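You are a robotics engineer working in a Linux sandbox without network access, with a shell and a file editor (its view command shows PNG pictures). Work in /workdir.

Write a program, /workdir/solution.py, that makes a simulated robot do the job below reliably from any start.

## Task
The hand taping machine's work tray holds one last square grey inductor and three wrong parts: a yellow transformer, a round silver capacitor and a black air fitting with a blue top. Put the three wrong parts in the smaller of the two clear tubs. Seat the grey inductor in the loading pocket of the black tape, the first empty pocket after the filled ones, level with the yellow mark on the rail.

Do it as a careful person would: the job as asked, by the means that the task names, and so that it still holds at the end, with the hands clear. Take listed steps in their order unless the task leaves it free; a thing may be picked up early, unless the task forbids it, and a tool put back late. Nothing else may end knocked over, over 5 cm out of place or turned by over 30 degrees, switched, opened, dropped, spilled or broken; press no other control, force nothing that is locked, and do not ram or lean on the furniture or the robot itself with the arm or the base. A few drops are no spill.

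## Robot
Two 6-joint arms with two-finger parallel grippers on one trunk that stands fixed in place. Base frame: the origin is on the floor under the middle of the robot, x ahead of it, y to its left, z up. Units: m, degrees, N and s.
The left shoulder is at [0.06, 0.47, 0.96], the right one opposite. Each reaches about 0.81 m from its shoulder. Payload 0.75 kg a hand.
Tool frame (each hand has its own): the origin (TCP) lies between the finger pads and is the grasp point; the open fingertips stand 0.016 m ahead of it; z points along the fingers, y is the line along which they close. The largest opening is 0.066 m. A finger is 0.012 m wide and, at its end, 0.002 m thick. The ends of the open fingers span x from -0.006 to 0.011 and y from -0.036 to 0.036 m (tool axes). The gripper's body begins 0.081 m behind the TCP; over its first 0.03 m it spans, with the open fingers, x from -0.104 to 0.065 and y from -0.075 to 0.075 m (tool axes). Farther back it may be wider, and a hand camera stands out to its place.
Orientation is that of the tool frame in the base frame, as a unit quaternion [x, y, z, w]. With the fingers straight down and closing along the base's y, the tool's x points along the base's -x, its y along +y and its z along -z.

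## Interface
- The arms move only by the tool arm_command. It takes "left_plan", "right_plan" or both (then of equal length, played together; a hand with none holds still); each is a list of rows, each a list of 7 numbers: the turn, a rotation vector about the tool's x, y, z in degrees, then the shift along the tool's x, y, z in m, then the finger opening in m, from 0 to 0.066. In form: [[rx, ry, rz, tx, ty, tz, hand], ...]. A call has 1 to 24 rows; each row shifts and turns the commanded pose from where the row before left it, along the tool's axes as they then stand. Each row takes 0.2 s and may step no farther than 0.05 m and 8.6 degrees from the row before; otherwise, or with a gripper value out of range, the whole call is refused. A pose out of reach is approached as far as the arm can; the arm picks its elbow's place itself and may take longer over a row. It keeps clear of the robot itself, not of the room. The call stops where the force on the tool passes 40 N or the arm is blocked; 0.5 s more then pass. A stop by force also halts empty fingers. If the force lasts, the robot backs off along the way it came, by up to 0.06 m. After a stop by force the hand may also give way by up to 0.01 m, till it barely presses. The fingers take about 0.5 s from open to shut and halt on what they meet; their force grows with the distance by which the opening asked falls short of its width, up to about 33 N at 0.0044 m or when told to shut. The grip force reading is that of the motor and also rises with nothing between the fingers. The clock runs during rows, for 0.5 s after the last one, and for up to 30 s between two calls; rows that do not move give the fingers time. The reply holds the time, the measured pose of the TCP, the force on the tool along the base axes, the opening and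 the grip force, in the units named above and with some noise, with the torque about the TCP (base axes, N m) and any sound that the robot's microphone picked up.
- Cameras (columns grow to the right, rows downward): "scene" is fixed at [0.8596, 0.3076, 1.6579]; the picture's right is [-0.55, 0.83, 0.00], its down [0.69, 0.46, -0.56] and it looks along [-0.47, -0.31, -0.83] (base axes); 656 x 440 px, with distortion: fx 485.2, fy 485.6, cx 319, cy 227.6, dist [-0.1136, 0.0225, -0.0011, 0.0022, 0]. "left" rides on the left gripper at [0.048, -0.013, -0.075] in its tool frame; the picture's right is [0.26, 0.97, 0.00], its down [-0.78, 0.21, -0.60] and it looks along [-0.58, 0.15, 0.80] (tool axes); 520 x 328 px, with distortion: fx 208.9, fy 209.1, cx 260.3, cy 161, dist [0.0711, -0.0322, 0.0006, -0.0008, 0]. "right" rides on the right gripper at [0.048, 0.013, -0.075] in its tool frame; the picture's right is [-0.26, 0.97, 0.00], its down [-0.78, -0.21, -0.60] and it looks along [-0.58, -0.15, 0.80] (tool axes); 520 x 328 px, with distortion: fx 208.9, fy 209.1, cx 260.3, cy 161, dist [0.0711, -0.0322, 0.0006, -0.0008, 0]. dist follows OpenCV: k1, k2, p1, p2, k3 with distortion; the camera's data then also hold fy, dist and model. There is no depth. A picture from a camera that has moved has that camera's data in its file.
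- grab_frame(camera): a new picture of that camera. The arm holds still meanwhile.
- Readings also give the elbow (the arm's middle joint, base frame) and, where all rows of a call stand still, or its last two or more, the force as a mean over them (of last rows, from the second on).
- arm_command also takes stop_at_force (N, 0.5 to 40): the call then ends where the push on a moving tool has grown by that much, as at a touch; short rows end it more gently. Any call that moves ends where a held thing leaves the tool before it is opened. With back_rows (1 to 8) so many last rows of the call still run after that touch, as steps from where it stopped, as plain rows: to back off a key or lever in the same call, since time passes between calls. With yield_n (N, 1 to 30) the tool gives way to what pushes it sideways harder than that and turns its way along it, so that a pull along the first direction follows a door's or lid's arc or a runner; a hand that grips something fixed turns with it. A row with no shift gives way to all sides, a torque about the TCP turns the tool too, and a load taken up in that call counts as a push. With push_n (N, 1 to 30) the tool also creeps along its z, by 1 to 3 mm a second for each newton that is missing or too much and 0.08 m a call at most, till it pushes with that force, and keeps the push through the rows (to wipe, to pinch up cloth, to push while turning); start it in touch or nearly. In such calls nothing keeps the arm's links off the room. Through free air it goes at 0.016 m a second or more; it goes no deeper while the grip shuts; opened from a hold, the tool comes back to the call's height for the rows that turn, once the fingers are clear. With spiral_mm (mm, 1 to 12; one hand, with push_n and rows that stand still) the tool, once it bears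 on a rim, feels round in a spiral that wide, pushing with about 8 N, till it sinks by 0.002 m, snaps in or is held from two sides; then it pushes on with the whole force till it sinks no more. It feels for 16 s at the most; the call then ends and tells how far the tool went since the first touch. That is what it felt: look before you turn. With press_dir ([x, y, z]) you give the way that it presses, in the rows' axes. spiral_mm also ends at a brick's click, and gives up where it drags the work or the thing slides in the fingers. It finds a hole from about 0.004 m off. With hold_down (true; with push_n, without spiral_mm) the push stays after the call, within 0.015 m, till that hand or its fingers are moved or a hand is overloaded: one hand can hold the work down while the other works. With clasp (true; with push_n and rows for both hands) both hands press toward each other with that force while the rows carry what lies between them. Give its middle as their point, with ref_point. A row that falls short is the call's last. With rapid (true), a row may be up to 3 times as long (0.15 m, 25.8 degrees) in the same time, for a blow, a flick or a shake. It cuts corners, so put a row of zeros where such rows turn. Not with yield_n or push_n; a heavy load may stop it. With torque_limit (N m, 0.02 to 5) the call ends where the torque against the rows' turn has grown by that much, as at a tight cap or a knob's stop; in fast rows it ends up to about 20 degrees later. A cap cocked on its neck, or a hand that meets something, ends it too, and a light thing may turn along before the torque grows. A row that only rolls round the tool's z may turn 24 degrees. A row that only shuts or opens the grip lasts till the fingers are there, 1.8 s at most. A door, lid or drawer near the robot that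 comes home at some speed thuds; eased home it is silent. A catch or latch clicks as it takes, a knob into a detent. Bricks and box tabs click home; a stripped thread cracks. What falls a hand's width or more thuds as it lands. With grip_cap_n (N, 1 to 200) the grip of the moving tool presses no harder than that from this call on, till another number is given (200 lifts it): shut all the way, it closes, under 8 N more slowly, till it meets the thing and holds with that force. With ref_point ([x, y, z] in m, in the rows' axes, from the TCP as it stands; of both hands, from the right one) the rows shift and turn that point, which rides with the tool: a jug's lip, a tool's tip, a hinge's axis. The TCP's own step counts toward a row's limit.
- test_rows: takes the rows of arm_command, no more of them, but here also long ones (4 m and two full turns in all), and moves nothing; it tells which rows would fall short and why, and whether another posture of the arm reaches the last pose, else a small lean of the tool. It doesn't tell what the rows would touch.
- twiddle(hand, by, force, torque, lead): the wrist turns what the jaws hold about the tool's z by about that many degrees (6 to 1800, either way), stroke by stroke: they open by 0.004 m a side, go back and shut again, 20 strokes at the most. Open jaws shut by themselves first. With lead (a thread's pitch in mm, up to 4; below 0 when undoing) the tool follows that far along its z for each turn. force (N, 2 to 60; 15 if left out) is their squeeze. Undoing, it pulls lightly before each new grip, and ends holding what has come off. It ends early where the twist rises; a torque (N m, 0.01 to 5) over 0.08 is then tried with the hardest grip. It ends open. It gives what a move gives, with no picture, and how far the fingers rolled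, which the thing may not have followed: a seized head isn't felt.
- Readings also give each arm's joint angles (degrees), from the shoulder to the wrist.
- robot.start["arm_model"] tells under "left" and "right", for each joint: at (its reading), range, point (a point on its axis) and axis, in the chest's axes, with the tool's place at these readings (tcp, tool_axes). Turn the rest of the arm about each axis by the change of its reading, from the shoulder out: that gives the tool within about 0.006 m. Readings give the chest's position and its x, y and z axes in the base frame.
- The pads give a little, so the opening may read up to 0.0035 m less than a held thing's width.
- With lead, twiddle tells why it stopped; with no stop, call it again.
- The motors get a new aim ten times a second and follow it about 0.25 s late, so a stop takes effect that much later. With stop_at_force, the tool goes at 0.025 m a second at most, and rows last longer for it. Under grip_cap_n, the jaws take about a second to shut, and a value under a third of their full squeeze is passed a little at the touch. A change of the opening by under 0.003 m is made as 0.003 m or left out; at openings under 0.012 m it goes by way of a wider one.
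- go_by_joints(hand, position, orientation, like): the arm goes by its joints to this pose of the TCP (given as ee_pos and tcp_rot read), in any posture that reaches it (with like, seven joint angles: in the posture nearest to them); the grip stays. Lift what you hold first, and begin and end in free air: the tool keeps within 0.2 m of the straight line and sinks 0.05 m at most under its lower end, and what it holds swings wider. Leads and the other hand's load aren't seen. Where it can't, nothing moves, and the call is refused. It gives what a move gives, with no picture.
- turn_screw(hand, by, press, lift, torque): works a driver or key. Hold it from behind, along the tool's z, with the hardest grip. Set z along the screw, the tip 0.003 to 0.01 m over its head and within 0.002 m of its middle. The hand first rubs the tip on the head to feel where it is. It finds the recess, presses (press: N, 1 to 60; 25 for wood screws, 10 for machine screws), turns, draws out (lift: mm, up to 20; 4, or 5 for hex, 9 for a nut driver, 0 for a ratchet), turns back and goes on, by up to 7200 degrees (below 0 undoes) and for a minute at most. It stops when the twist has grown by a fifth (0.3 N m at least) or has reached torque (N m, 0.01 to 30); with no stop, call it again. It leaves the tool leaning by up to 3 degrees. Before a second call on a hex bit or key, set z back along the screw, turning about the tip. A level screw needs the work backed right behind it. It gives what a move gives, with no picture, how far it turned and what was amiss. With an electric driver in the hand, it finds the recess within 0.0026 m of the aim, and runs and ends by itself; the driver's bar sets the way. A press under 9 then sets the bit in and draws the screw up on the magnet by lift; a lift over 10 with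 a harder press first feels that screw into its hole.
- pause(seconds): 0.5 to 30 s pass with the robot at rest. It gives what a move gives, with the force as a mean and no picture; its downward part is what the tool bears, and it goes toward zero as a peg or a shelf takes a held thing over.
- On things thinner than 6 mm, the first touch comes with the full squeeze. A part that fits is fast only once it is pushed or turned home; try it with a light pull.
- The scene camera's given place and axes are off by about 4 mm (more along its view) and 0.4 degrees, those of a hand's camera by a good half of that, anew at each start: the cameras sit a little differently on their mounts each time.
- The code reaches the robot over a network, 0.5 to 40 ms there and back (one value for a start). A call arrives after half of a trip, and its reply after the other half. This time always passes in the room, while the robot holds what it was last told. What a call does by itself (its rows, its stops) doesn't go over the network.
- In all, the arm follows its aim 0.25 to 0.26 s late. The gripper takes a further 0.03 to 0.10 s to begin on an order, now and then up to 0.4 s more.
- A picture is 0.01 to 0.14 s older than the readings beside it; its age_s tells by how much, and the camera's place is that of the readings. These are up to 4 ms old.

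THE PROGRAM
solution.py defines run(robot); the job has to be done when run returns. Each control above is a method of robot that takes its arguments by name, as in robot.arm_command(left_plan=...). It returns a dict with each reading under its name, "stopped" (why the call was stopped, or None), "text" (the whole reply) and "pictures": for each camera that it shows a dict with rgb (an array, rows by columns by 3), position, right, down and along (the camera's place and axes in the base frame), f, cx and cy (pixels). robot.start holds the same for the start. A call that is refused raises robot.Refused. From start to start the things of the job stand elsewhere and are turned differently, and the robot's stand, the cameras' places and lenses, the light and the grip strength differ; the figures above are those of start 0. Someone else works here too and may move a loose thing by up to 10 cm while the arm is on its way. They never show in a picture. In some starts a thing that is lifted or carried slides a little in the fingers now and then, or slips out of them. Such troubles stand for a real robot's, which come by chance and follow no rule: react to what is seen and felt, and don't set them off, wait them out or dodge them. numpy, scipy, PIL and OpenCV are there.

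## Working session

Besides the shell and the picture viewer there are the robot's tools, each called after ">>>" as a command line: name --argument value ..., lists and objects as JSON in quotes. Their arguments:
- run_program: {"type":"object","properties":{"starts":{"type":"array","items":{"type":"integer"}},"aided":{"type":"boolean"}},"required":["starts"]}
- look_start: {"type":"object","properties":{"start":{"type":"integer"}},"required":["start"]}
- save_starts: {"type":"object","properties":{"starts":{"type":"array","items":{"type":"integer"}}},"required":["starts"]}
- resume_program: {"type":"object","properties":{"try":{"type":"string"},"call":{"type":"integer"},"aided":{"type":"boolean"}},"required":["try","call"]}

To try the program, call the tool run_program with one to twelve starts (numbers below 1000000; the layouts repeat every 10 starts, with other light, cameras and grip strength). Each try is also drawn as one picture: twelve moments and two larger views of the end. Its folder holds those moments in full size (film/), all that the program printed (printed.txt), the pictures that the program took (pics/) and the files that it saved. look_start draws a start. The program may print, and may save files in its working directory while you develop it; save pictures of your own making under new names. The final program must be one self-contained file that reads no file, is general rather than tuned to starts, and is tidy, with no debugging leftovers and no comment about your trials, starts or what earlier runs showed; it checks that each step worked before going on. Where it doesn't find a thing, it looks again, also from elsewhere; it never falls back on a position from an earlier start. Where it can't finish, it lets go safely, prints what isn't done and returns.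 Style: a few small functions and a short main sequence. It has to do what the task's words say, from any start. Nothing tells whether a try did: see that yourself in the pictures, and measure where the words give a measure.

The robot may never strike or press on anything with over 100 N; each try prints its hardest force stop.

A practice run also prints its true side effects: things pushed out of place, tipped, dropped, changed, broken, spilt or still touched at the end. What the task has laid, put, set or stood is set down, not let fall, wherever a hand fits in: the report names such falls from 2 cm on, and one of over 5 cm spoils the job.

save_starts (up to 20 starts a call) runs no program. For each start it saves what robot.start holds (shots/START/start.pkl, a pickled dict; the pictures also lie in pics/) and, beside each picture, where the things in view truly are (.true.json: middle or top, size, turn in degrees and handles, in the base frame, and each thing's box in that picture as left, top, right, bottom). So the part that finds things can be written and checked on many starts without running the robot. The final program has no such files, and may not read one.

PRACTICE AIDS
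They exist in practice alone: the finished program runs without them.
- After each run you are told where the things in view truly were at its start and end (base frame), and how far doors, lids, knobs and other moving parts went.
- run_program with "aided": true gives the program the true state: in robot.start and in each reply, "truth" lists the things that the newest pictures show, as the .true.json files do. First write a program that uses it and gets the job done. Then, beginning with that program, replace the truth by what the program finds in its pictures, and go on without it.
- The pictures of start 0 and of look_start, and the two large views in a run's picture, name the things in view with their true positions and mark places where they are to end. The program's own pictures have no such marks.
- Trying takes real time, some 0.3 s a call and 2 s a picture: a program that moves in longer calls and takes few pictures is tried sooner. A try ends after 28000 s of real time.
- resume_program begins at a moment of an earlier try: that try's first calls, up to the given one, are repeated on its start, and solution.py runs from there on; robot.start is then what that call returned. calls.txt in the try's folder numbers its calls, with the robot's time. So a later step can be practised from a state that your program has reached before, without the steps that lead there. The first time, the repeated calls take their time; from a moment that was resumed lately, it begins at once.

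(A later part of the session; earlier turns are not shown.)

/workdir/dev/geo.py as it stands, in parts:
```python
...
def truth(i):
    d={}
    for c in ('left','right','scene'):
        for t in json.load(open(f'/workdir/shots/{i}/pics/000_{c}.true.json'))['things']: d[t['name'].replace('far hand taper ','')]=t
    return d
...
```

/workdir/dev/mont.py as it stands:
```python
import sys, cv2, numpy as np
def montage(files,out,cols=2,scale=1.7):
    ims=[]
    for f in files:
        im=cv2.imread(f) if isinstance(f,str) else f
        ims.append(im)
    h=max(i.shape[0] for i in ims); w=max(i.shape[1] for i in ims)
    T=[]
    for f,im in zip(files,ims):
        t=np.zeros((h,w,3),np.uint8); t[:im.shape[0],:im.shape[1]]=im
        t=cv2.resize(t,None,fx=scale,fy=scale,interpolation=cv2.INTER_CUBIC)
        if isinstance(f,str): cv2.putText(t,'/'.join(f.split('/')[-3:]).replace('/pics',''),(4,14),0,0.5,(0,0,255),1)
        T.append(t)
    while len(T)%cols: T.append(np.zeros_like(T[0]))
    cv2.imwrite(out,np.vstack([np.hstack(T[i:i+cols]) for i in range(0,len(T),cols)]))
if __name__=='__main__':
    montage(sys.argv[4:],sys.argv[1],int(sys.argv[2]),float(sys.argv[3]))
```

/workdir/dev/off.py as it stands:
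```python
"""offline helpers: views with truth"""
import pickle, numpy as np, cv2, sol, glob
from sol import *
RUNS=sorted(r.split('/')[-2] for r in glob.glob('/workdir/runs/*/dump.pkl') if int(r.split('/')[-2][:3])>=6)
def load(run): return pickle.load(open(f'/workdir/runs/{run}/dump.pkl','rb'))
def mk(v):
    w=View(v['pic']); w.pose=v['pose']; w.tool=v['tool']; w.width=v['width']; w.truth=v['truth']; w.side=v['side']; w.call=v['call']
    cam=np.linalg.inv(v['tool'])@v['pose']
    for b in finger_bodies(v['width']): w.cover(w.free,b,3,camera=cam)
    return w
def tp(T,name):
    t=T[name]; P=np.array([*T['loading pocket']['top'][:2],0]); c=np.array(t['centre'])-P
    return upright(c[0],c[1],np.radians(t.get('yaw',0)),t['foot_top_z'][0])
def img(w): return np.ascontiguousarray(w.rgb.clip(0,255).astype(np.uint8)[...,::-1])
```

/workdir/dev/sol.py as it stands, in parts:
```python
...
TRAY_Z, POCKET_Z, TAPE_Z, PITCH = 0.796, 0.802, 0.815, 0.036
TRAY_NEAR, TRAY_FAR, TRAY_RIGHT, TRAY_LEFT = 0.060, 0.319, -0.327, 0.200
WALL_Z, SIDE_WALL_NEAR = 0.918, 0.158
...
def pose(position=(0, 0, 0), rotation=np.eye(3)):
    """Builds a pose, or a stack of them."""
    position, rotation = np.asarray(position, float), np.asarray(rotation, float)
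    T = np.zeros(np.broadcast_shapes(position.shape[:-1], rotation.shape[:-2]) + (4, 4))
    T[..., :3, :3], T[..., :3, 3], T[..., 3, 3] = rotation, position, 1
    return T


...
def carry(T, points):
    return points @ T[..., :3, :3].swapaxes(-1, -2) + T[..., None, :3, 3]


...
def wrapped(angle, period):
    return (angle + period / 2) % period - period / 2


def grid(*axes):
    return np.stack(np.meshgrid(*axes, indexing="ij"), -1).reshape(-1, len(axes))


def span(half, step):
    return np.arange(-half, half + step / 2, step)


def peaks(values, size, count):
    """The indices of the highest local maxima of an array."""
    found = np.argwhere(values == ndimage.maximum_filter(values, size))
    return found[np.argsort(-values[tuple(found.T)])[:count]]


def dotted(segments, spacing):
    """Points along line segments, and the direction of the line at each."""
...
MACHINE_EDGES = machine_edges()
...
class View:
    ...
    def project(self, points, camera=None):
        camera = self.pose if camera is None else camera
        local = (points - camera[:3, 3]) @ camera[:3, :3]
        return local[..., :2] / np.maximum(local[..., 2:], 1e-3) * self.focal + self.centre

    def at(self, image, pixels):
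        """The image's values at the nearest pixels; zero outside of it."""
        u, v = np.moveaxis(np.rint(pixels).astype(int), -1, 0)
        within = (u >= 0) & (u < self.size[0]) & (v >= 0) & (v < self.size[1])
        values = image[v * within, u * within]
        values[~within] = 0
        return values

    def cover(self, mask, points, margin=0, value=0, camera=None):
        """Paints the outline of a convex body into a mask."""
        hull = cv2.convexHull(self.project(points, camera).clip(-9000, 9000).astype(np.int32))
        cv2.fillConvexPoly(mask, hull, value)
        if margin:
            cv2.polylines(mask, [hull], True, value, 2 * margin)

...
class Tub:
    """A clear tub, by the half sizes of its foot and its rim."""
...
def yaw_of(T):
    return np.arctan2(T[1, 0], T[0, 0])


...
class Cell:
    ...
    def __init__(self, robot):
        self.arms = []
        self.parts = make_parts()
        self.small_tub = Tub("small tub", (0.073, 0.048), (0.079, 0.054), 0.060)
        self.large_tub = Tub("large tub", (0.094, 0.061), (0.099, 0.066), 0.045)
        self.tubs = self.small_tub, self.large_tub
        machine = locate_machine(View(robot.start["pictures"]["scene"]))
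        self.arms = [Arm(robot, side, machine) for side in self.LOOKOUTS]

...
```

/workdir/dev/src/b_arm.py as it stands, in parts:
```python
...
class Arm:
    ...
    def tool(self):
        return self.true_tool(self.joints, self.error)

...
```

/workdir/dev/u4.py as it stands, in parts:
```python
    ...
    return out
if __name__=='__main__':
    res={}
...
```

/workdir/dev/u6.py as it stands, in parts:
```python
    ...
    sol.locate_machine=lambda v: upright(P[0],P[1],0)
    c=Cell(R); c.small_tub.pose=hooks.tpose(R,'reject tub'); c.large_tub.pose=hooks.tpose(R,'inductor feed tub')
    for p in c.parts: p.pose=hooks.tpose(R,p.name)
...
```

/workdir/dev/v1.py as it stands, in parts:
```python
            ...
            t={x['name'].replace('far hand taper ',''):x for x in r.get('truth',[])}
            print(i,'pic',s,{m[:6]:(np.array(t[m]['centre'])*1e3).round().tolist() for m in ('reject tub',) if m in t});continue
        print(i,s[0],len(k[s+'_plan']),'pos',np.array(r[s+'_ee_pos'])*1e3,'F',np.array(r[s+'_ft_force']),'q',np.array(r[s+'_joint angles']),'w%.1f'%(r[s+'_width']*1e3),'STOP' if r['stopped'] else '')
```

View /tmp/a.png

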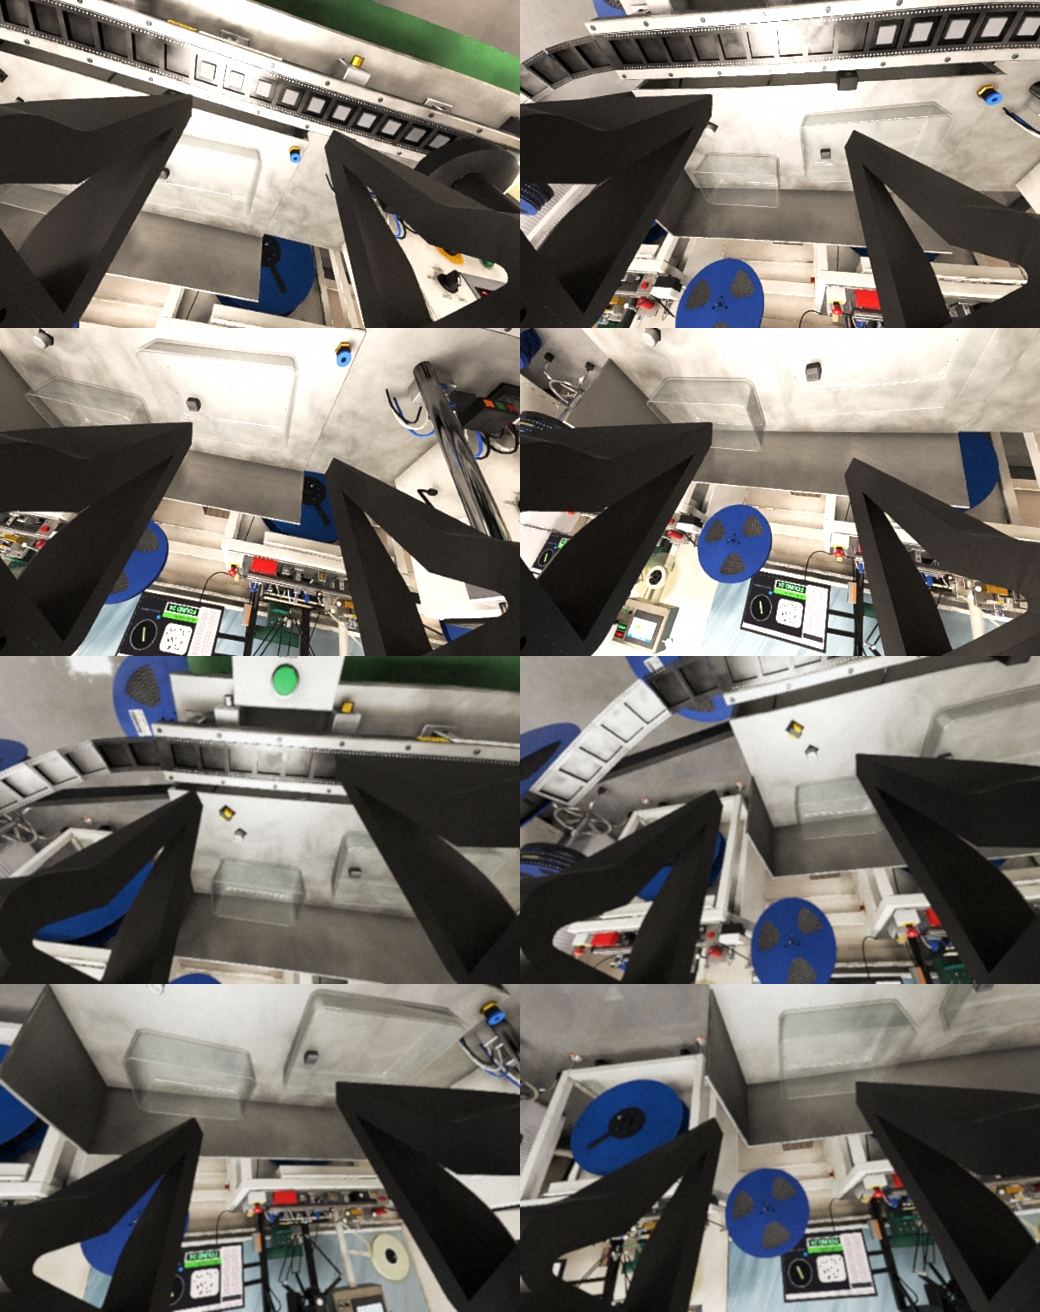

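```bash
cd /workdir/dev && cat > w1.py <<'E'
from off import *
import time,sys
CELL=0.001
XS,YS=np.arange(TRAY_NEAR-.01,TRAY_FAR+.01,CELL),np.arange(TRAY_RIGHT-.01,TRAY_LEFT+.03,CELL)
def plan(view,image,z):
    px=view.project(grid(XS,YS,[z])).reshape(len(XS),len(YS),2).astype(np.float32)
    return cv2.remap(image,px,None,cv2.INTER_LINEAR),px
def prep(view,blur=0.8,G0=0.012):
    grey=np.log(view.rgb.mean(2).clip(0)+25)
    d,r=np.gradient(cv2.GaussianBlur(grey,(0,0),blur))
    mask=view.free.copy()
    for p in view.project(MACHINE_EDGES[0][-200:]): pass
    near,far,right,left,wall=TRAY_NEAR,TRAY_FAR,TRAY_RIGHT,TRAY_LEFT,SIDE_WALL_NEAR
    for a,b in [((near,left,TRAY_Z),(near,right,TRAY_Z)),((near,right,TRAY_Z),(far,right,TRAY_Z)),((far,right,TRAY_Z),(far,left,TRAY_Z)),((far,left,WALL_Z),(far,right,WALL_Z)),((far,right,WALL_Z),(wall,right,WALL_Z)),((far,right,WALL_Z),(far,right,TRAY_Z)),((wall,right,WALL_Z),(wall,right,TRAY_Z)),((near,left,TRAY_Z),(far,left,TRAY_Z))]:
        view.cover(mask,np.array([a,b]),3)
    mask=cv2.erode(mask,np.ones((3,3)))
    m=np.hypot(r,d)
    k=np.tanh(m/G0)/(m+1e-9)*(mask>0)*(m<0.12)
    view.g=np.dstack([r*k,d*k]).astype(np.float32)
def field(views,z):
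    F=0
    for v in views:
        g,px=plan(v,v.g,z)
        dx,dy=np.gradient(px,axis=(0,1))
        c=(g*dx).sum(2)+1j*(g*dy).sum(2)
        F=F+c*c/(abs(c)**2+1e-12)*np.linalg.norm(g,axis=2)
    return F
def ring(half,z,r=0.012):
    a,b=half
    return dotted([((a,-b+r,z),(a,b-r,z)),((-a,-b+r,z),(-a,b-r,z)),((-a+r,b,z),(a-r,b,z)),((-a+r,-b,z),(a-r,-b,z))],0.008)
def support(fields,rings,states):
    x,y,yaw=states.T; rot=np.exp(1j*yaw)[:,None]; tot=0
    for F,(p,d) in zip(fields,rings):
        q=((x-XS[0]+1j*(y-YS[0]))[:,None]+rot*(p[:,0]+1j*p[:,1]))/CELL
        v=F[np.rint(q.real).astype(int).clip(0,len(XS)-1),np.rint(q.imag).astype(int).clip(0,len(YS)-1)]
        tot=tot-(v@np.conj(d[:,0]+1j*d[:,1])**2*np.conj(rot[:,0])**2).real
    return tot
def dog(F,s): return ndimage.gaussian_filter(F,s)-ndimage.gaussian_filter(F,10)
def find(views,tub,show=None):
    raw=[field(views,z) for z in (TRAY_Z+.002,tub.top)]; rings=[ring(tub.foot,0),ring(tub.rim,0)]
    ax=np.arange(TRAY_NEAR+.04,TRAY_FAR-.04,.004),np.arange(TRAY_RIGHT+.04,TRAY_LEFT-.04,.004),np.radians(np.arange(0,180,4))
    S=grid(*ax); co=[dog(F,2.5) for F in raw]; fi=[dog(F,1.5) for F in raw]
    s=np.concatenate([support(co,rings,c) for c in np.array_split(S,20)]).reshape([len(a) for a in ax])
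    res=[]
    for i in peaks(s,5,10):
        st=np.array([a[k] for a,k in zip(ax,i)])+grid(span(.004,.001),span(.004,.001),np.radians(span(3,.5)))
        t=support(fi,rings,st); res.append((t.max(),st[t.argmax()]))
    res.sort(key=lambda r:-r[0])
    return res,fi
if __name__=='__main__':
  ims=[]
  for run in RUNS:
    D=load(run); V=[mk(v) for v in D['views'][:8]]
    for v in V: prep(v)
    out=[]
    for tub,n in ((Tub("small tub", (0.073, 0.048), (0.079, 0.054), 0.060),'reject tub'),(Tub("large tub", (0.094, 0.061), (0.099, 0.066), 0.045),'inductor feed tub')):
        t=time.time(); res,fi=find(V,tub); T=tp(V[-1].truth,n); b=res[0][1]
        rival=max([r[0] for r in res if np.hypot(*(r[1]-b)[:2])>.008 or abs(wrapped(r[1][2]-b[2],np.pi))>.1]+[0])
        out.append('%5.1f %5.1f %5.1f  s%4.0f/%4.0f'%(*((b[:2]-T[:2,3])*1e3),np.degrees(wrapped(b[2]-yaw_of(T),np.pi)),res[0][0],rival))
        if run in RUNS[5:7]: ims.append(np.hstack([abs(f)*80 for f in fi]))
    print(run,' | '.join(out),'%.1fs'%(time.time()-t))
  cv2.imwrite('/tmp/a.png',np.vstack(ims).clip(0,255))
E
python3 w1.py
```

```text
006_start5   0.0   0.0  -1.0  s 133/ 100 |   3.0   2.0  -0.5  s 149/  97 0.8s
007_start1   0.0   0.0  -1.0  s 193/ 117 |   2.0   1.0  -0.5  s 193/ 142 0.8s
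007_start5   0.0   0.0  -1.0  s 131/ 104 |   3.0   2.0   0.0  s 147/ 101 0.8s
007_start8   0.0  -1.0  -1.0  s 152/ 110 |   2.0   1.0   0.0  s 186/ 115 0.8s
008_start10   1.0  -1.0  -1.5  s 151/ 107 |   3.0   2.0  -0.5  s 114/  88 0.8s
008_start12   1.0   0.0   0.0  s 165/ 110 |   3.0   0.0  -0.5  s 108/  82 0.8s
008_start13   3.0  -1.0  -0.5  s 174/ 107 |   2.0   1.0   0.0  s 171/  98 0.8s
008_start14   1.0   0.0   0.5  s 197/ 107 |   3.0   2.0   0.0  s 123/  96 0.8s
008_start16   0.0  -1.0   0.0  s 167/ 100 |   3.0   1.0   0.0  s 196/ 115 0.8s
008_start17   1.0   0.0   0.5  s 144/  96 |   2.0   1.0  -0.5  s 167/ 106 0.8s
008_start19   1.0   1.0  -1.0  s 131/  74 |   2.0   1.0   0.0  s 180/ 107 0.8s
008_start21   0.0   1.0   0.0  s 187/ 116 |   2.0   0.0  -0.5  s 197/ 135 0.8s[ WARN:0@20.517] global loadsave.cpp:1063 imwrite_ Unsupported depth image for selected encoder is fallbacked to CV_8U.
```

View /tmp/a.png

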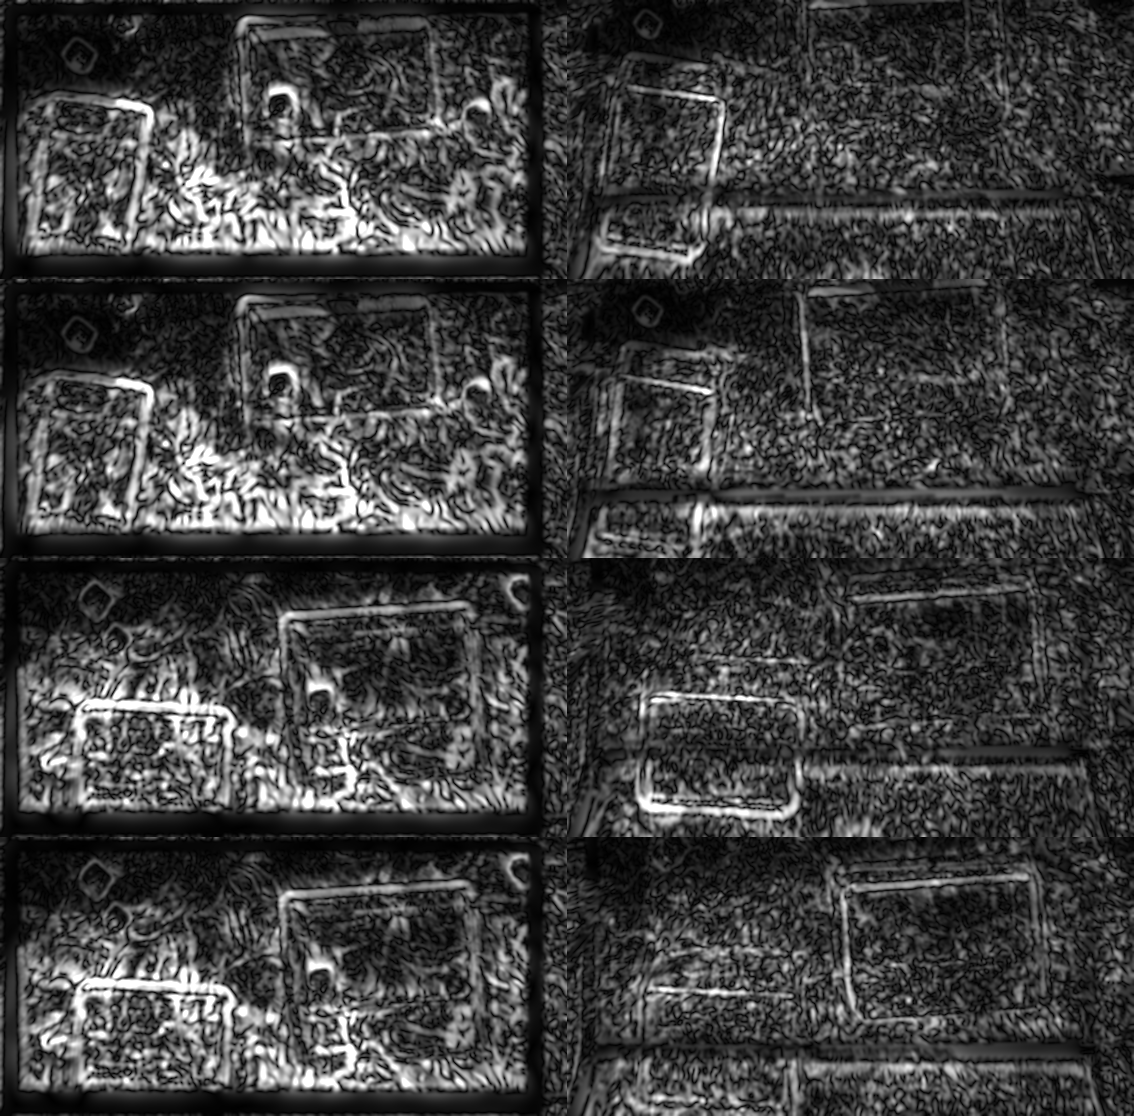

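```bash
cd /workdir/dev && cat > w2.py <<'E'
from w1 import *
data=[]
for run in RUNS:
    D=load(run); V=[mk(v) for v in D['views'][:8]]
    for v in V: prep(v)
    data.append(V)
for n,foot,rim,top in (('reject tub',(0.073, 0.048),(0.079, 0.054),.856),('inductor feed tub',(0.094, 0.061), (0.099, 0.066),.841)):
  for half,zs in ((foot,(.796,.798,.800,.802)),(rim,top+np.array([-.006,-.004,-.002,0,.002]))):
    for z in zs:
        Fs=[dog(field(V,z),1.5) for V in data]; best=[]
        for da in span(.004,.001):
          for db in span(.004,.001):
            s=0
            for V,F in zip(data,Fs):
                T=tp(V[-1].truth,n); s+=support([F],[ring(np.add(half,(da,db)),0)],np.array([[*T[:2,3],yaw_of(T)]]))[0]
            best.append((round(s/len(data)),round(half[0]+da,3),round(half[1]+db,3)))
        print(n,round(z,3),max(best))
E
python3 w2.py
python3 - <<'E'
from off import *
from mont import montage
ims=[]
for run in ('008_start10','008_start14','008_start17'):
    D=load(run); V=D['views'][8:]
    k=0
    for i,v in enumerate(V):
        T=tp(v['truth'],'reject tub')
        if v['width']<.025 and np.linalg.norm(v['tool'][:2,3]-T[:2,3])<.08 and V[i+1]['width']<.025 and k<3: ims.append(v['pic']['rgb'][...,::-1]); k+=1
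montage(ims,'/tmp/a.png',3,0.9)
E
```

```text
reject tub 0.796 (72, np.float64(0.074), np.float64(0.047))
reject tub 0.798 (89, np.float64(0.074), np.float64(0.05))
reject tub 0.8 (97, np.float64(0.074), np.float64(0.05))
reject tub 0.802 (89, np.float64(0.074), np.float64(0.051))
reject tub 0.85 (51, np.float64(0.075), np.float64(0.05))
reject tub 0.852 (71, np.float64(0.077), np.float64(0.052))
reject tub 0.854 (55, np.float64(0.079), np.float64(0.055))
reject tub 0.856 (92, np.float64(0.08), np.float64(0.056))
reject tub 0.858 (82, np.float64(0.079), np.float64(0.055))
inductor feed tub 0.796 (66, np.float64(0.096), np.float64(0.059))
inductor feed tub 0.798 (72, np.float64(0.096), np.float64(0.059))
inductor feed tub 0.8 (74, np.float64(0.096), np.float64(0.063))
inductor feed tub 0.802 (82, np.float64(0.095), np.float64(0.062))
inductor feed tub 0.835 (61, np.float64(0.101), np.float64(0.062))
inductor feed tub 0.837 (64, np.float64(0.1), np.float64(0.066))
inductor feed tub 0.839 (77, np.float64(0.1), np.float64(0.066))
inductor feed tub 0.841 (86, np.float64(0.1), np.float64(0.067))
inductor feed tub 0.843 (93, np.float64(0.1), np.float64(0.066))
```

View /tmp/a.png

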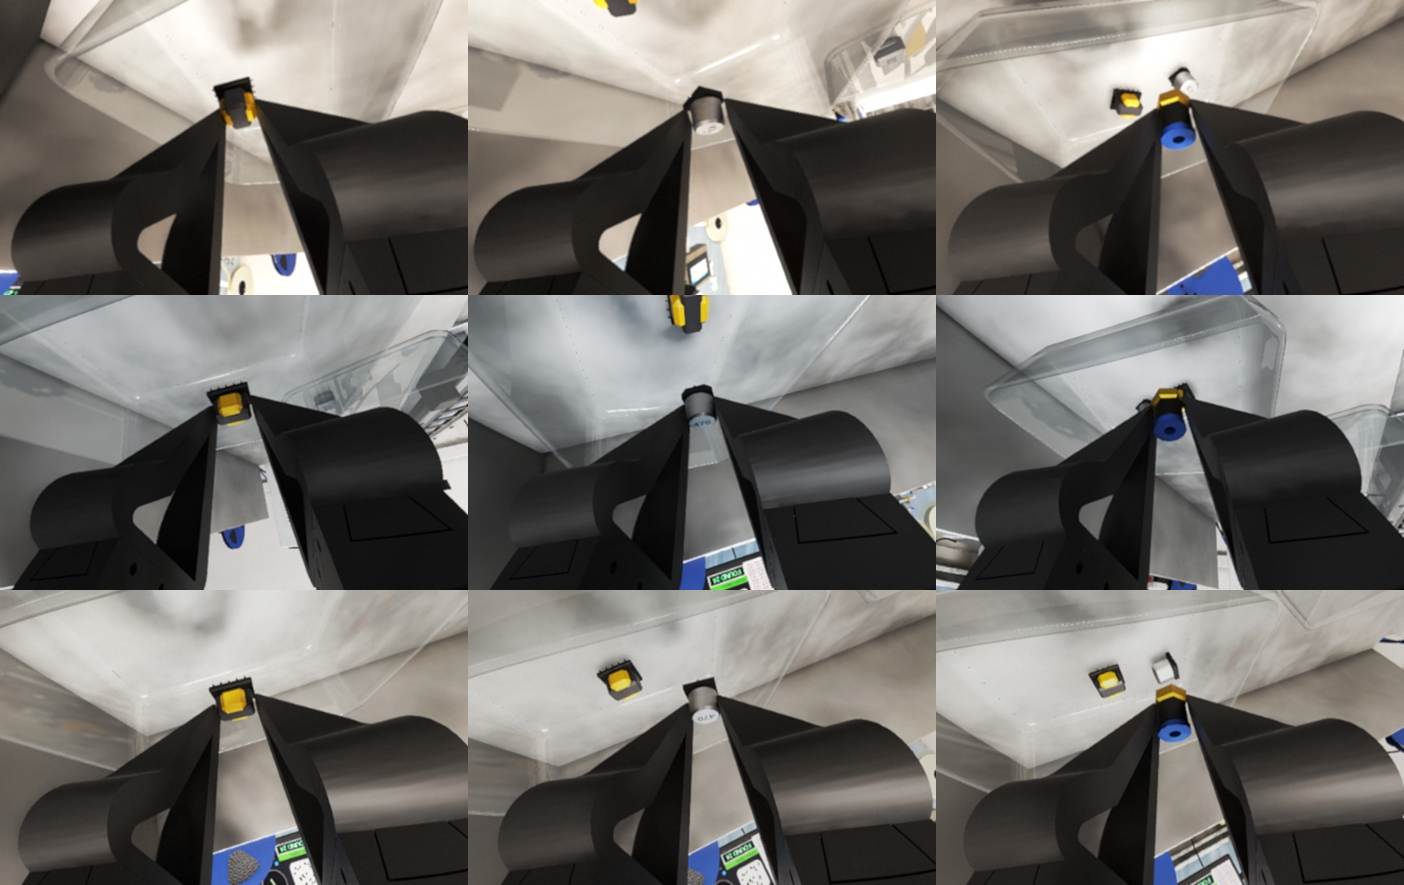

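```bash
cd /workdir/dev && cat > w3.py <<'E'
from off import *
import sys
np.set_printoptions(precision=0,suppress=True,linewidth=200)
for run in (sys.argv[1:] or RUNS):
    D=load(run); last={}; 
    for v in D['views']:
        T=v['truth']; P=np.array([*T['loading pocket']['top'][:2],0])
        for n in ('transformer','capacitor','air fitting','inductor','reject tub','inductor feed tub'):
            if n not in T: continue
            c=np.array(T[n]['centre'])-P
            if n in last:
                c0,y0,t0,w0,k0=last[n]
                if np.linalg.norm(c-c0)>.004 and np.linalg.norm(t0-c0)>.03+(.1 if 'tub' in n else 0)*0 and not(run=='008_start13' and 'tub' in n):
                    print(run,n,'calls',k0,v['call'],c0*1e3,'->',c*1e3,'yaw',y0,T[n].get('yaw'),'tool dist before %.3f after %.3f'%(np.linalg.norm(t0-c0),np.linalg.norm(v['tool'][:3,3]-c0)))
            last[n]=(c,T[n].get('yaw'),v['tool'][:3,3],v['width'],v['call'])
E
python3 w3.py; python3 - <<'E'
from off import *
T=load('008_start17')['views'][-1]['truth']
for k,t in T.items(): print(k,{a:b for a,b in t.items() if a not in('name',)})
E
```

```text
008_start10 transformer calls 20 22 [ 105. -195.  803.] -> [ 127. -280.  803.] yaw 8.0 8.0 tool dist before 0.085 after 0.041
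008_start13 transformer calls 20 22 [  90. -241.  803.] -> [ 151. -294.  803.] yaw 47.0 44.0 tool dist before 0.086 after 0.039
008_start13 transformer calls 45 48 [ 262. -196.  807.] -> [ 164. -202.  807.] yaw 99.0 121.0 tool dist before 0.036 after 0.139
008_start13 capacitor calls 45 48 [ 132. -221.  804.] -> [  87. -231.  804.] yaw -128.0 -153.0 tool dist before 0.131 after 0.039
008_start13 transformer calls 56 59 [ 164. -199.  807.] -> [ 158. -203.  823.] yaw 121.0 122.0 tool dist before 0.085 after 0.092
008_start13 transformer calls 59 62 [ 158. -203.  823.] -> [ 214. -256.  852.] yaw 122.0 59.0 tool dist before 0.081 after 0.045
008_start13 transformer calls 62 69 [ 214. -256.  852.] -> [ 215. -256.  826.] yaw 59.0 58.0 tool dist before 0.080 after 0.080
008_start13 transformer calls 69 73 [ 215. -256.  826.] -> [ 226. -248.  807.] yaw 58.0 80.0 tool dist before 0.077 after 0.056
008_start13 transformer calls 87 94 [ 228. -248.  807.] -> [ 228. -256.  807.] yaw 80.0 79.0 tool dist before 0.063 after 0.029
008_start14 transformer calls 20 22 [  78. -147.  803.] -> [ 115. -168.  803.] yaw 87.0 89.0 tool dist before 0.085 after 0.042
transformer {'centre': [0.62, -0.065, 0.807], 'size': [0.022, 0.018, 0.015], 'yaw': -84.0, 'tilt': 0, 'foot_top_z': [0.8, 0.815]}
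reject tub {'centre': [0.607, -0.064, 0.826], 'size': [0.16, 0.11, 0.06], 'yaw': -93.0, 'tilt': 0, 'foot_top_z': [0.796, 0.856]}
capacitor {'centre': [0.622, -0.022, 0.808], 'size': [0.017, 0.017, 0.017], 'yaw': 102.0, 'tilt': 92, 'foot_top_z': [0.799, 0.817]}
air fitting {'centre': [0.571, -0.006, 0.809], 'size': [0.018, 0.018, 0.022], 'yaw': 127.0, 'tilt': 96, 'foot_top_z': [0.798, 0.819]}
inductor {'centre': [0.392, 0.161, 0.809], 'size': [0.018, 0.018, 0.014], 'yaw': -86.0, 'tilt': 0, 'foot_top_z': [0.802, 0.816]}
loading pocket {'top': [0.39, 0.16, 0.802], 'size': [0.03, 0.03], 'yaw': -90.0}
feed button {'centre': [0.308, -0.01, 0.778], 'handles': [[0.308, -0.01, 0.782]], 'moves': 'slides', 'axis': [0.0, 0.0, -1.0], 'now': -0.0, 'shut_open': [0.0, 0.004]}
inductor feed tub {'centre': [0.521, 0.16, 0.818], 'size': [0.2, 0.135, 0.045], 'yaw': -86.0, 'tilt': 0, 'foot_top_z': [0.796, 0.841]}
narrow carrier tape reel {'centre': [0.459, -0.58, 0.828], 'size': [0.33, 0.33, 0.029], 'yaw': 90.0, 'tilt': 90, 'foot_top_z': [0.634, 1.022]}
supply spindle {'centre': [0.467, -0.58, 0.83], 'moves': 'turns', 'axis': [1.0, 0.0, 0.0], 'pivot': [0.475, -0.58, 0.83], 'now': -0.1, 'shut_open': [0.0, 360.0]}
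sealing head {'centre': [0.39, 0.66, 0.834], 'moves': 'slides', 'axis': [0.0, 0.0, -1.0], 'now': -0.0, 'shut_open': [0.0, 0.011]}
heat dial {'centre': [0.579, 0.65, 0.885], 'handles': [[0.572, 0.65, 0.885]], 'moves': 'turns', 'axis': [1.0, 0.0, 0.0], 'pivot': [0.59, 0.65, 0.885], 'now': 140.0, 'shut_open': [0.0, 210.0]}
```

```bash
cd /workdir/dev && cat > w4.py <<'E'
from off import *
import sys
NAMES=('transformer','capacitor','air fitting','inductor')
def centre(T,n): return np.array(T[n]['centre'])-np.array([*T['loading pocket']['top'][:2],0])
def crop(w,c,half=.02,size=116):
    p=w.project(c); d=np.linalg.norm(c-w.pose[:3,3]); s=half*w.focal[0]/((c-w.pose[:3,3])@w.pose[:3,2])/(size/2)
    M=np.array([[s,0,p[0]-s*(size-1)/2],[0,s,p[1]-s*(size-1)/2]])
    return cv2.warpAffine(img(w),M,(size,size),flags=cv2.INTER_CUBIC|cv2.WARP_INVERSE_MAP),M
if __name__=='__main__':
  rows={(n,k):[] for n in NAMES for k in (0,1)}
  for run in RUNS:
    V=[mk(v) for v in load(run)['views']]
    for n in NAMES:
        c=centre(V[7].truth,n)
        ok=[w for w in V[:8] if w.at(cv2.erode(w.free,np.ones((9,9))),w.project(c[None]))[0]]
        w=min(ok,key=lambda w:np.linalg.norm(c-w.pose[:3,3])); rows[n,0].append(crop(w,c)[0])
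        w=[w for w in V[8:] if w.width>.028 and np.linalg.norm(centre(w.truth,n)-w.tool[:3,3])<.045][0]; rows[n,1].append(crop(w,centre(w.truth,n))[0])
  cv2.imwrite('/tmp/a.png',np.vstack([np.hstack(r) for r in rows.values()]))
E
python3 w4.py
```

```text
Traceback (most recent call last):
  File "/workdir/dev/w4.py", line 17, in <module>
    w=[w for w in V[8:] if w.width>.028 and np.linalg.norm(centre(w.truth,n)-w.tool[:3,3])<.045][0]; rows[n,1].append(crop(w,centre(w.truth,n))[0])
      ~~~~~~~~~~~~~~~~~~~~~~~~~~~~~~~~~~~~~~~~~~~~~~~~~~~~~~~~~~~~~~~~~~~~~~~~~~~~~~~~~~~~~~~~~~^^^
IndexError: list index out of range
```

View /tmp/a.png

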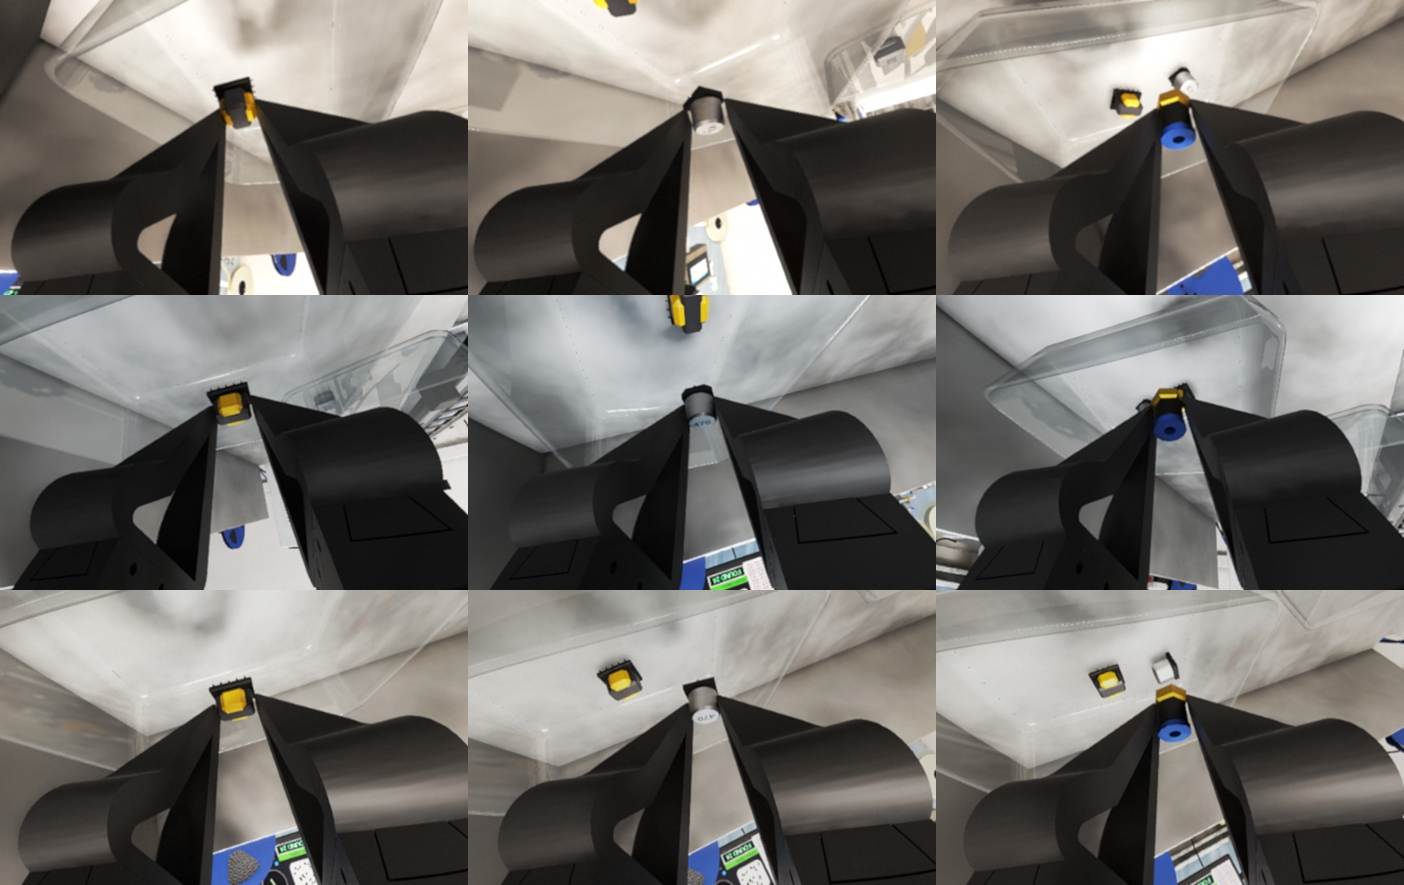

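```bash
cd /workdir/dev && sed -i 's/w=\[w for w in V\[8:\] if w.width>.028 and np.linalg.norm(centre(w.truth,n)-w.tool\[:3,3\])<.045\]\[0\]/w=min([w for w in V[8:] if w.width>.028],key=lambda w:abs(np.linalg.norm(centre(w.truth,n)-w.tool[:3,3])-.04)+(np.linalg.norm(centre(w.truth,n)-c)>.003)*.02)/' w4.py && python3 w4.py
```

```text
(no output)
```

View /tmp/a.png

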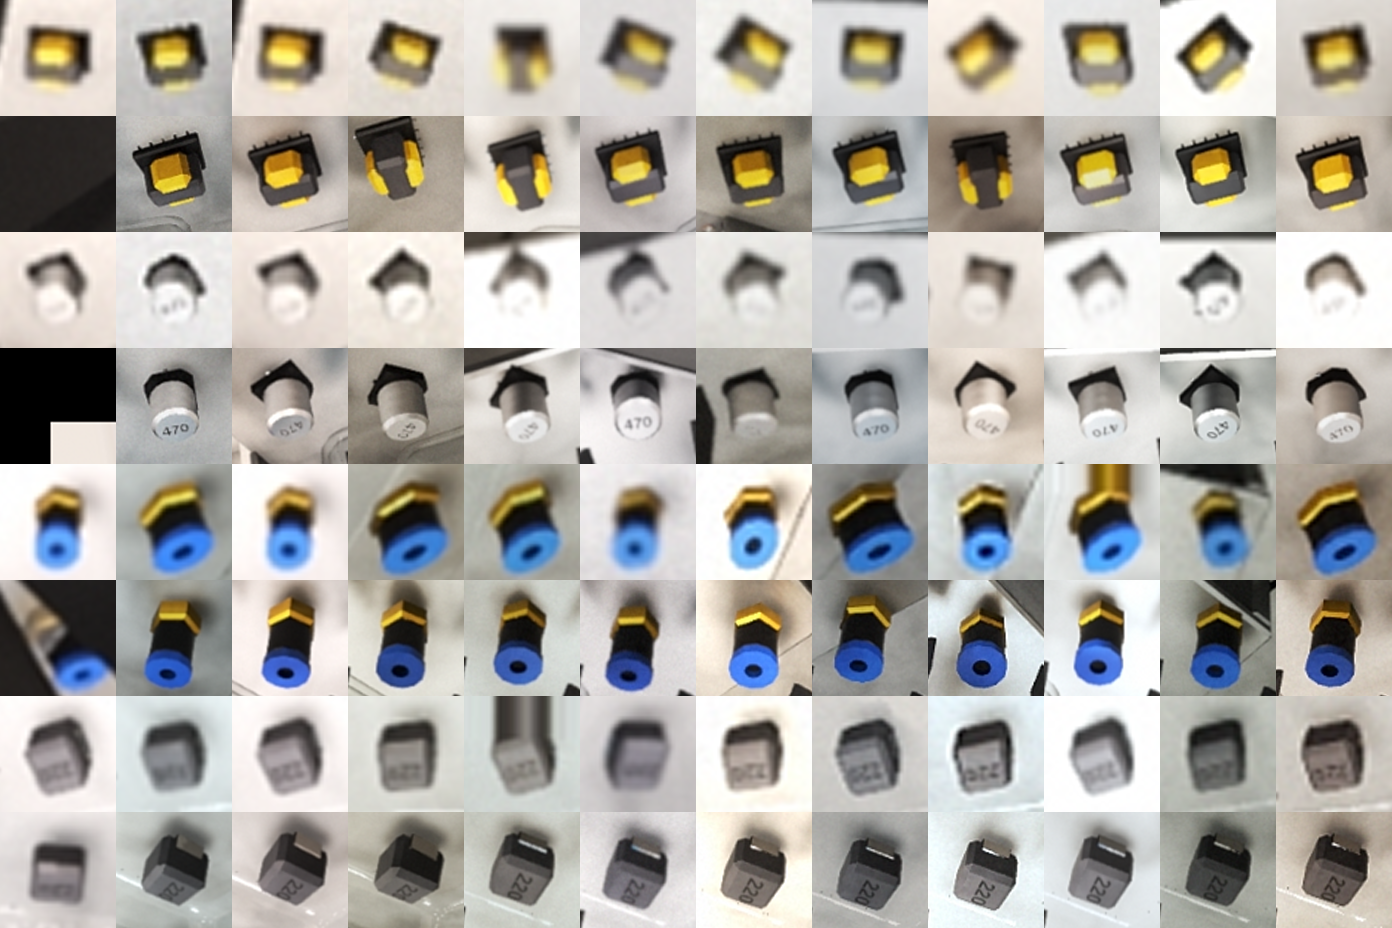

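```bash
cd /workdir/dev && cat > w5.py <<'E'
from off import *
from w4 import centre,NAMES
from scipy import optimize
import sys
def plan(view,image,xs,ys,z):
    px=view.project(grid(xs,ys,[z])).reshape(len(xs),len(ys),2).astype(np.float32)
    return cv2.remap(image,px,None,cv2.INTER_LINEAR)
def ngon(r,n): a=np.arange(n)*2*np.pi/n; return r*np.c_[np.cos(a),np.sin(a)]
def rect(a,b,c=0.01): return np.array([(a,c-b),(a,b-c),(a-c,b),(c-a,b),(-a,b-c),(-a,c-b),(c-a,-b),(a-c,-b)])
def prism(poly,z0,z1,side,top):
    lo,hi=(np.c_[poly,np.full(len(poly),z)]/1000 for z in (z0,z1))
    return [(hi,top),(lo[::-1],side)]+[(np.array([lo[k-1],lo[k],hi[k],hi[k-1]]),side) for k in range(len(poly))]
def model(n,p):
    if n=='transformer':
        a,b,h,ca,cb,ch,wa,wb,w0,w1=p
        return [prism(rect(a,b),0,h,0,0),prism(rect(wa,wb,1.5),w0,w1,1,2),prism(rect(ca,cb),w1,ch,0,3)]+[prism(rect((ca-wa)/2,cb)+(s*(ca+wa)/2,0),h,w1,0,3) for s in (1,-1)]
    if n=='capacitor':
        a,h,r,m,t=p
        return [prism(rect(a,a,1.5),0,h,0,0),prism(ngon(r,12),h,m,1,1),prism(ngon(r,12),m,t,2,3)]
    if n=='air fitting':
        R,h,r,m,c,t,o=p
        return [prism(ngon(R,12),0,h,1,1),prism(ngon(r,12),h,m,0,0),prism(ngon(c,12),m,t,2,2),prism(ngon(o,8),t,t+.1,0,0)]
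    a,c,h=p
    return [prism(rect(a,a,c),0,h,0,1)]
P0={'transformer':[11,8,3,10.5,3.5,15,6.5,8.5,4,12],'capacitor':[8.5,3,8,9,17],'air fitting':[8.5,5,7,18,8.3,22,3],'inductor':[9,2,14]}
CELL=.0004; AX=span(.034,CELL)
def labels(solids,T,cam,c):
    im=np.full((len(AX),len(AX)),9,np.uint8)
    eye=(np.linalg.inv(T)@np.r_[cam,1])[:3]
    for s in sorted(solids,key=lambda s:-np.linalg.norm(np.vstack([s[0][0],s[1][0]]).mean(0)-eye)):
        for f,col in s:
            if np.cross(f[2]-f[0],f[3]-f[1])@(eye-f[0])>0:
                q=carry(T,f); q=cam+(q-cam)*((c[2]-cam[2])/(q[:,2:]-cam[2]))
                cv2.fillConvexPoly(im,np.rint(((q[:,1::-1]-c[1::-1]-AX[0])/CELL)*16).astype(np.int32),col,8,4)
    return im
if __name__=='__main__':
  data={n:[] for n in NAMES}
  for run in RUNS[1:]:
    for w in [mk(v) for v in load(run)['views']]:
        for n in NAMES:
            c=centre(w.truth,n); d=np.linalg.norm(c-w.pose[:3,3])
            if w.truth[n]['tilt']<3 and w.truth[n]['foot_top_z'][0]<.801 and .11<d<.24 and c[0]>.085 and w.width>.028 and (w.pose[2,3]-c[2])/d>.55:
                m=plan(w,w.free,c[0]+AX,c[1]+AX,c[2])
                if m[45:-45,45:-45].all():
                    I=plan(w,w.rgb,c[0]+AX,c[1]+AX,c[2]); I=I/np.median(I[m>0],0)
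                    data[n].append(((I-1)*m[...,None],tp(w.truth,n),w.pose[:3,3],c,d))
  rows=[]
  for n in NAMES:
    dat=data[n][::max(1,len(data[n])//16)][:16]; col=np.array([(.2,.2,.2),(.7,.5,.2),(.7,.7,.7),(.6,.6,.6)]+[(1,1,1)]*6,np.float32)
    if n=='inductor': col[1]=.5
    if n=='capacitor': col[1]=.6
    def ev(p,upd=False,show=False):
        S=model(n,p); tot=0; acc=[[] for _ in range(4)]; ims=[]; sh=[]
        for Dm,T,cam,c,d in dat:
            L=labels(S,T,cam,c)[15:-15,15:-15]; t=cv2.GaussianBlur(col[L]-1,(0,0),d/209/CELL*.8)
            g=2*cv2.matchTemplate(Dm.astype(np.float32),t,cv2.TM_CCORR)-(t*t).sum(); i,j=np.unravel_index(g.argmax(),g.shape); tot+=g.max()
            W=Dm[i:i+len(L),j:j+len(L)]+1; sh.append((AX[i]-AX[15],AX[j]-AX[15]))
            for k in range(4): acc[k].append(W[L==k])
            ims.append(np.vstack([W[20:-20,20:-20],t[20:-20,20:-20]+1]))
        if upd:
            for k in range(4):
                a=np.vstack(acc[k])
                if len(a): col[k]=np.median(a,0)
        if show: rows.append(np.hstack(ims[:14])[...,::-1]*200); print('  shifts rms',np.std(sh,0).round(4),np.mean(sh,0).round(4))
        return tot/len(dat)
    p=np.array(P0[n],float); ev(p,True); ev(p,True); b=ev(p); b0=b
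    for step in (1,.5,.5):
        for k in range(len(p)):
            for s in (step,-step):
                q=p.copy(); q[k]+=s; e=ev(q)
                if e>b: b,p=e,q; break
        ev(p,True); b=ev(p)
    print(n,len(data[n]),p.tolist(),round(b0),round(b),col[:4].round(2).tolist()); ev(p,show=True)
  W=min(r.shape[1] for r in rows); cv2.imwrite('/tmp/a.png',np.vstack([r[:,:W] for r in rows]).clip(0,255).astype(np.uint8))
E
time python3 w5.py | sed 's/\(\.[0-9][0-9]\)[0-9]\{6,\}/\1/g'
```

```text
transformer 31 [11.0, 9.5, 1.0, 9.0, 3.5, 14.0, 5.5, 8.5, 5.5, 14.0] 3248 3648 [[0.25, 0.23, 0.20], [0.94, 0.70, 0.17], [1.11, 1.04, 0.52], [0.51, 0.5, 0.49]]
  shifts rms [0.0006 0.0017] [ 0.0005 -0.0005]
capacitor 14 [8.0, 4.0, 7.5, 7.0, 15.0] 1097 1167 [[0.28, 0.28, 0.27], [0.57, 0.57, 0.57], [0.75, 0.74, 0.73], [1.03, 1.04, 1.07]]
  shifts rms [0.0006 0.0005] [-0.0002 -0.001 ]
air fitting 16 [10.0, 4.5, 7.0, 20.0, 7.80, 24.0, 2.5] 3739 3983 [[0.11, 0.11, 0.10], [0.69, 0.57, 0.30], [0.31, 0.55, 0.95], [0.60, 0.60, 0.60]]
  shifts rms [0.001  0.0018] [ 0.0018 -0.0017]
inductor 18 [9.0, 3.5, 14.5] 3333 3368 [[0.37, 0.37, 0.37], [0.54, 0.51, 0.54], [0.69, 0.69, 0.69], [0.60, 0.60, 0.60]]
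  shifts rms [0.0007 0.0015] [-0.0004  0.    ]
real	0m20.377s
user	0m21.210s
sys	0m0.868s
```

View /tmp/a.png

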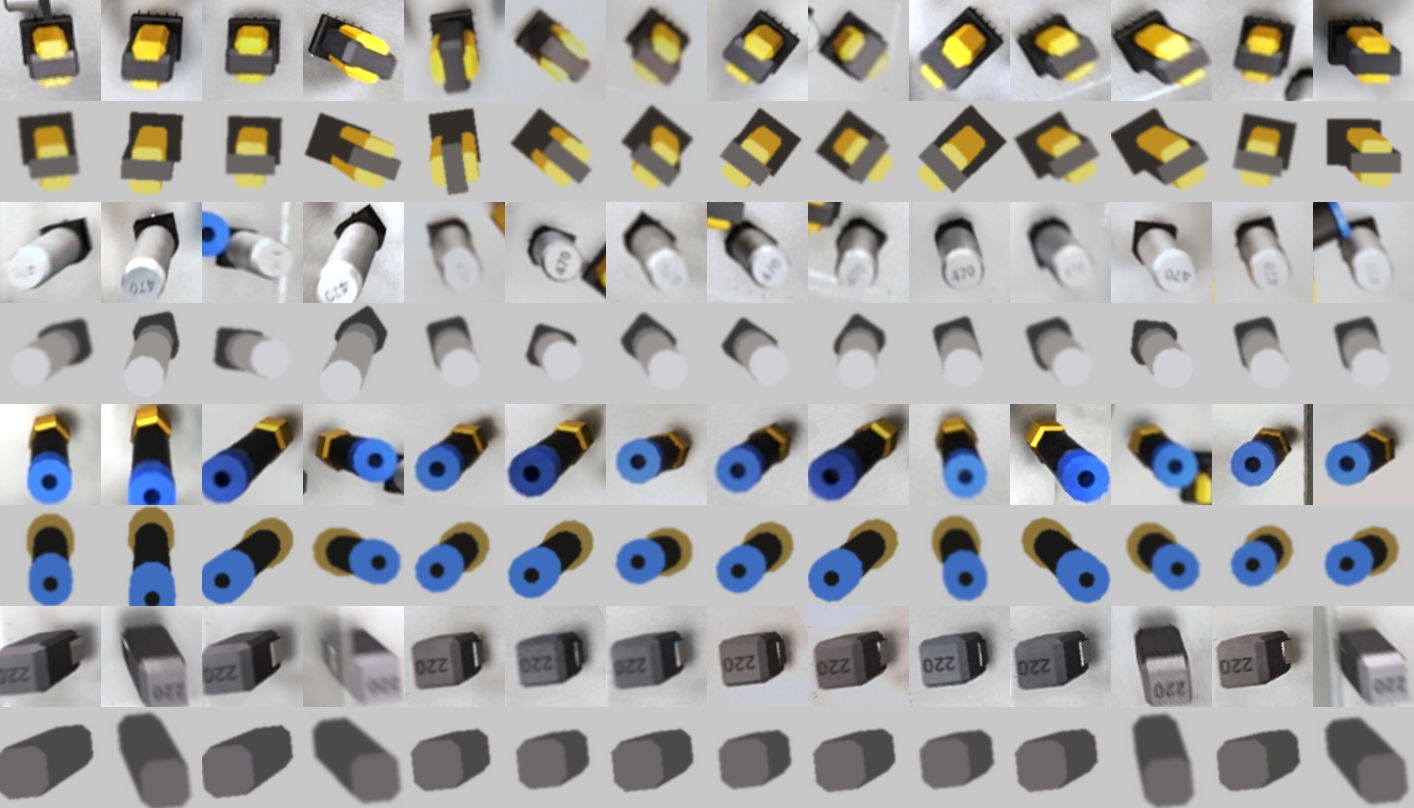

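```bash
cd /workdir/dev && python3 - <<'E'
from off import *
from mont import montage
V=[mk(v) for v in load('008_start17')['views']]
ims=[]
for side in ('left','right'):
  for wd in (.017,.033,.05):
    w=min([w for w in V if w.side==side],key=lambda w:abs(w.width-wd)); im=img(w); im=(255*(im/255)**.6).astype(np.uint8)
    cv2.drawContours(im,cv2.findContours(w.free,cv2.RETR_LIST,cv2.CHAIN_APPROX_NONE)[0],-1,(0,0,255),1); ims.append(im)
montage(ims,'/tmp/a.png',3,0.85)
E
```

```text
(no output)
```

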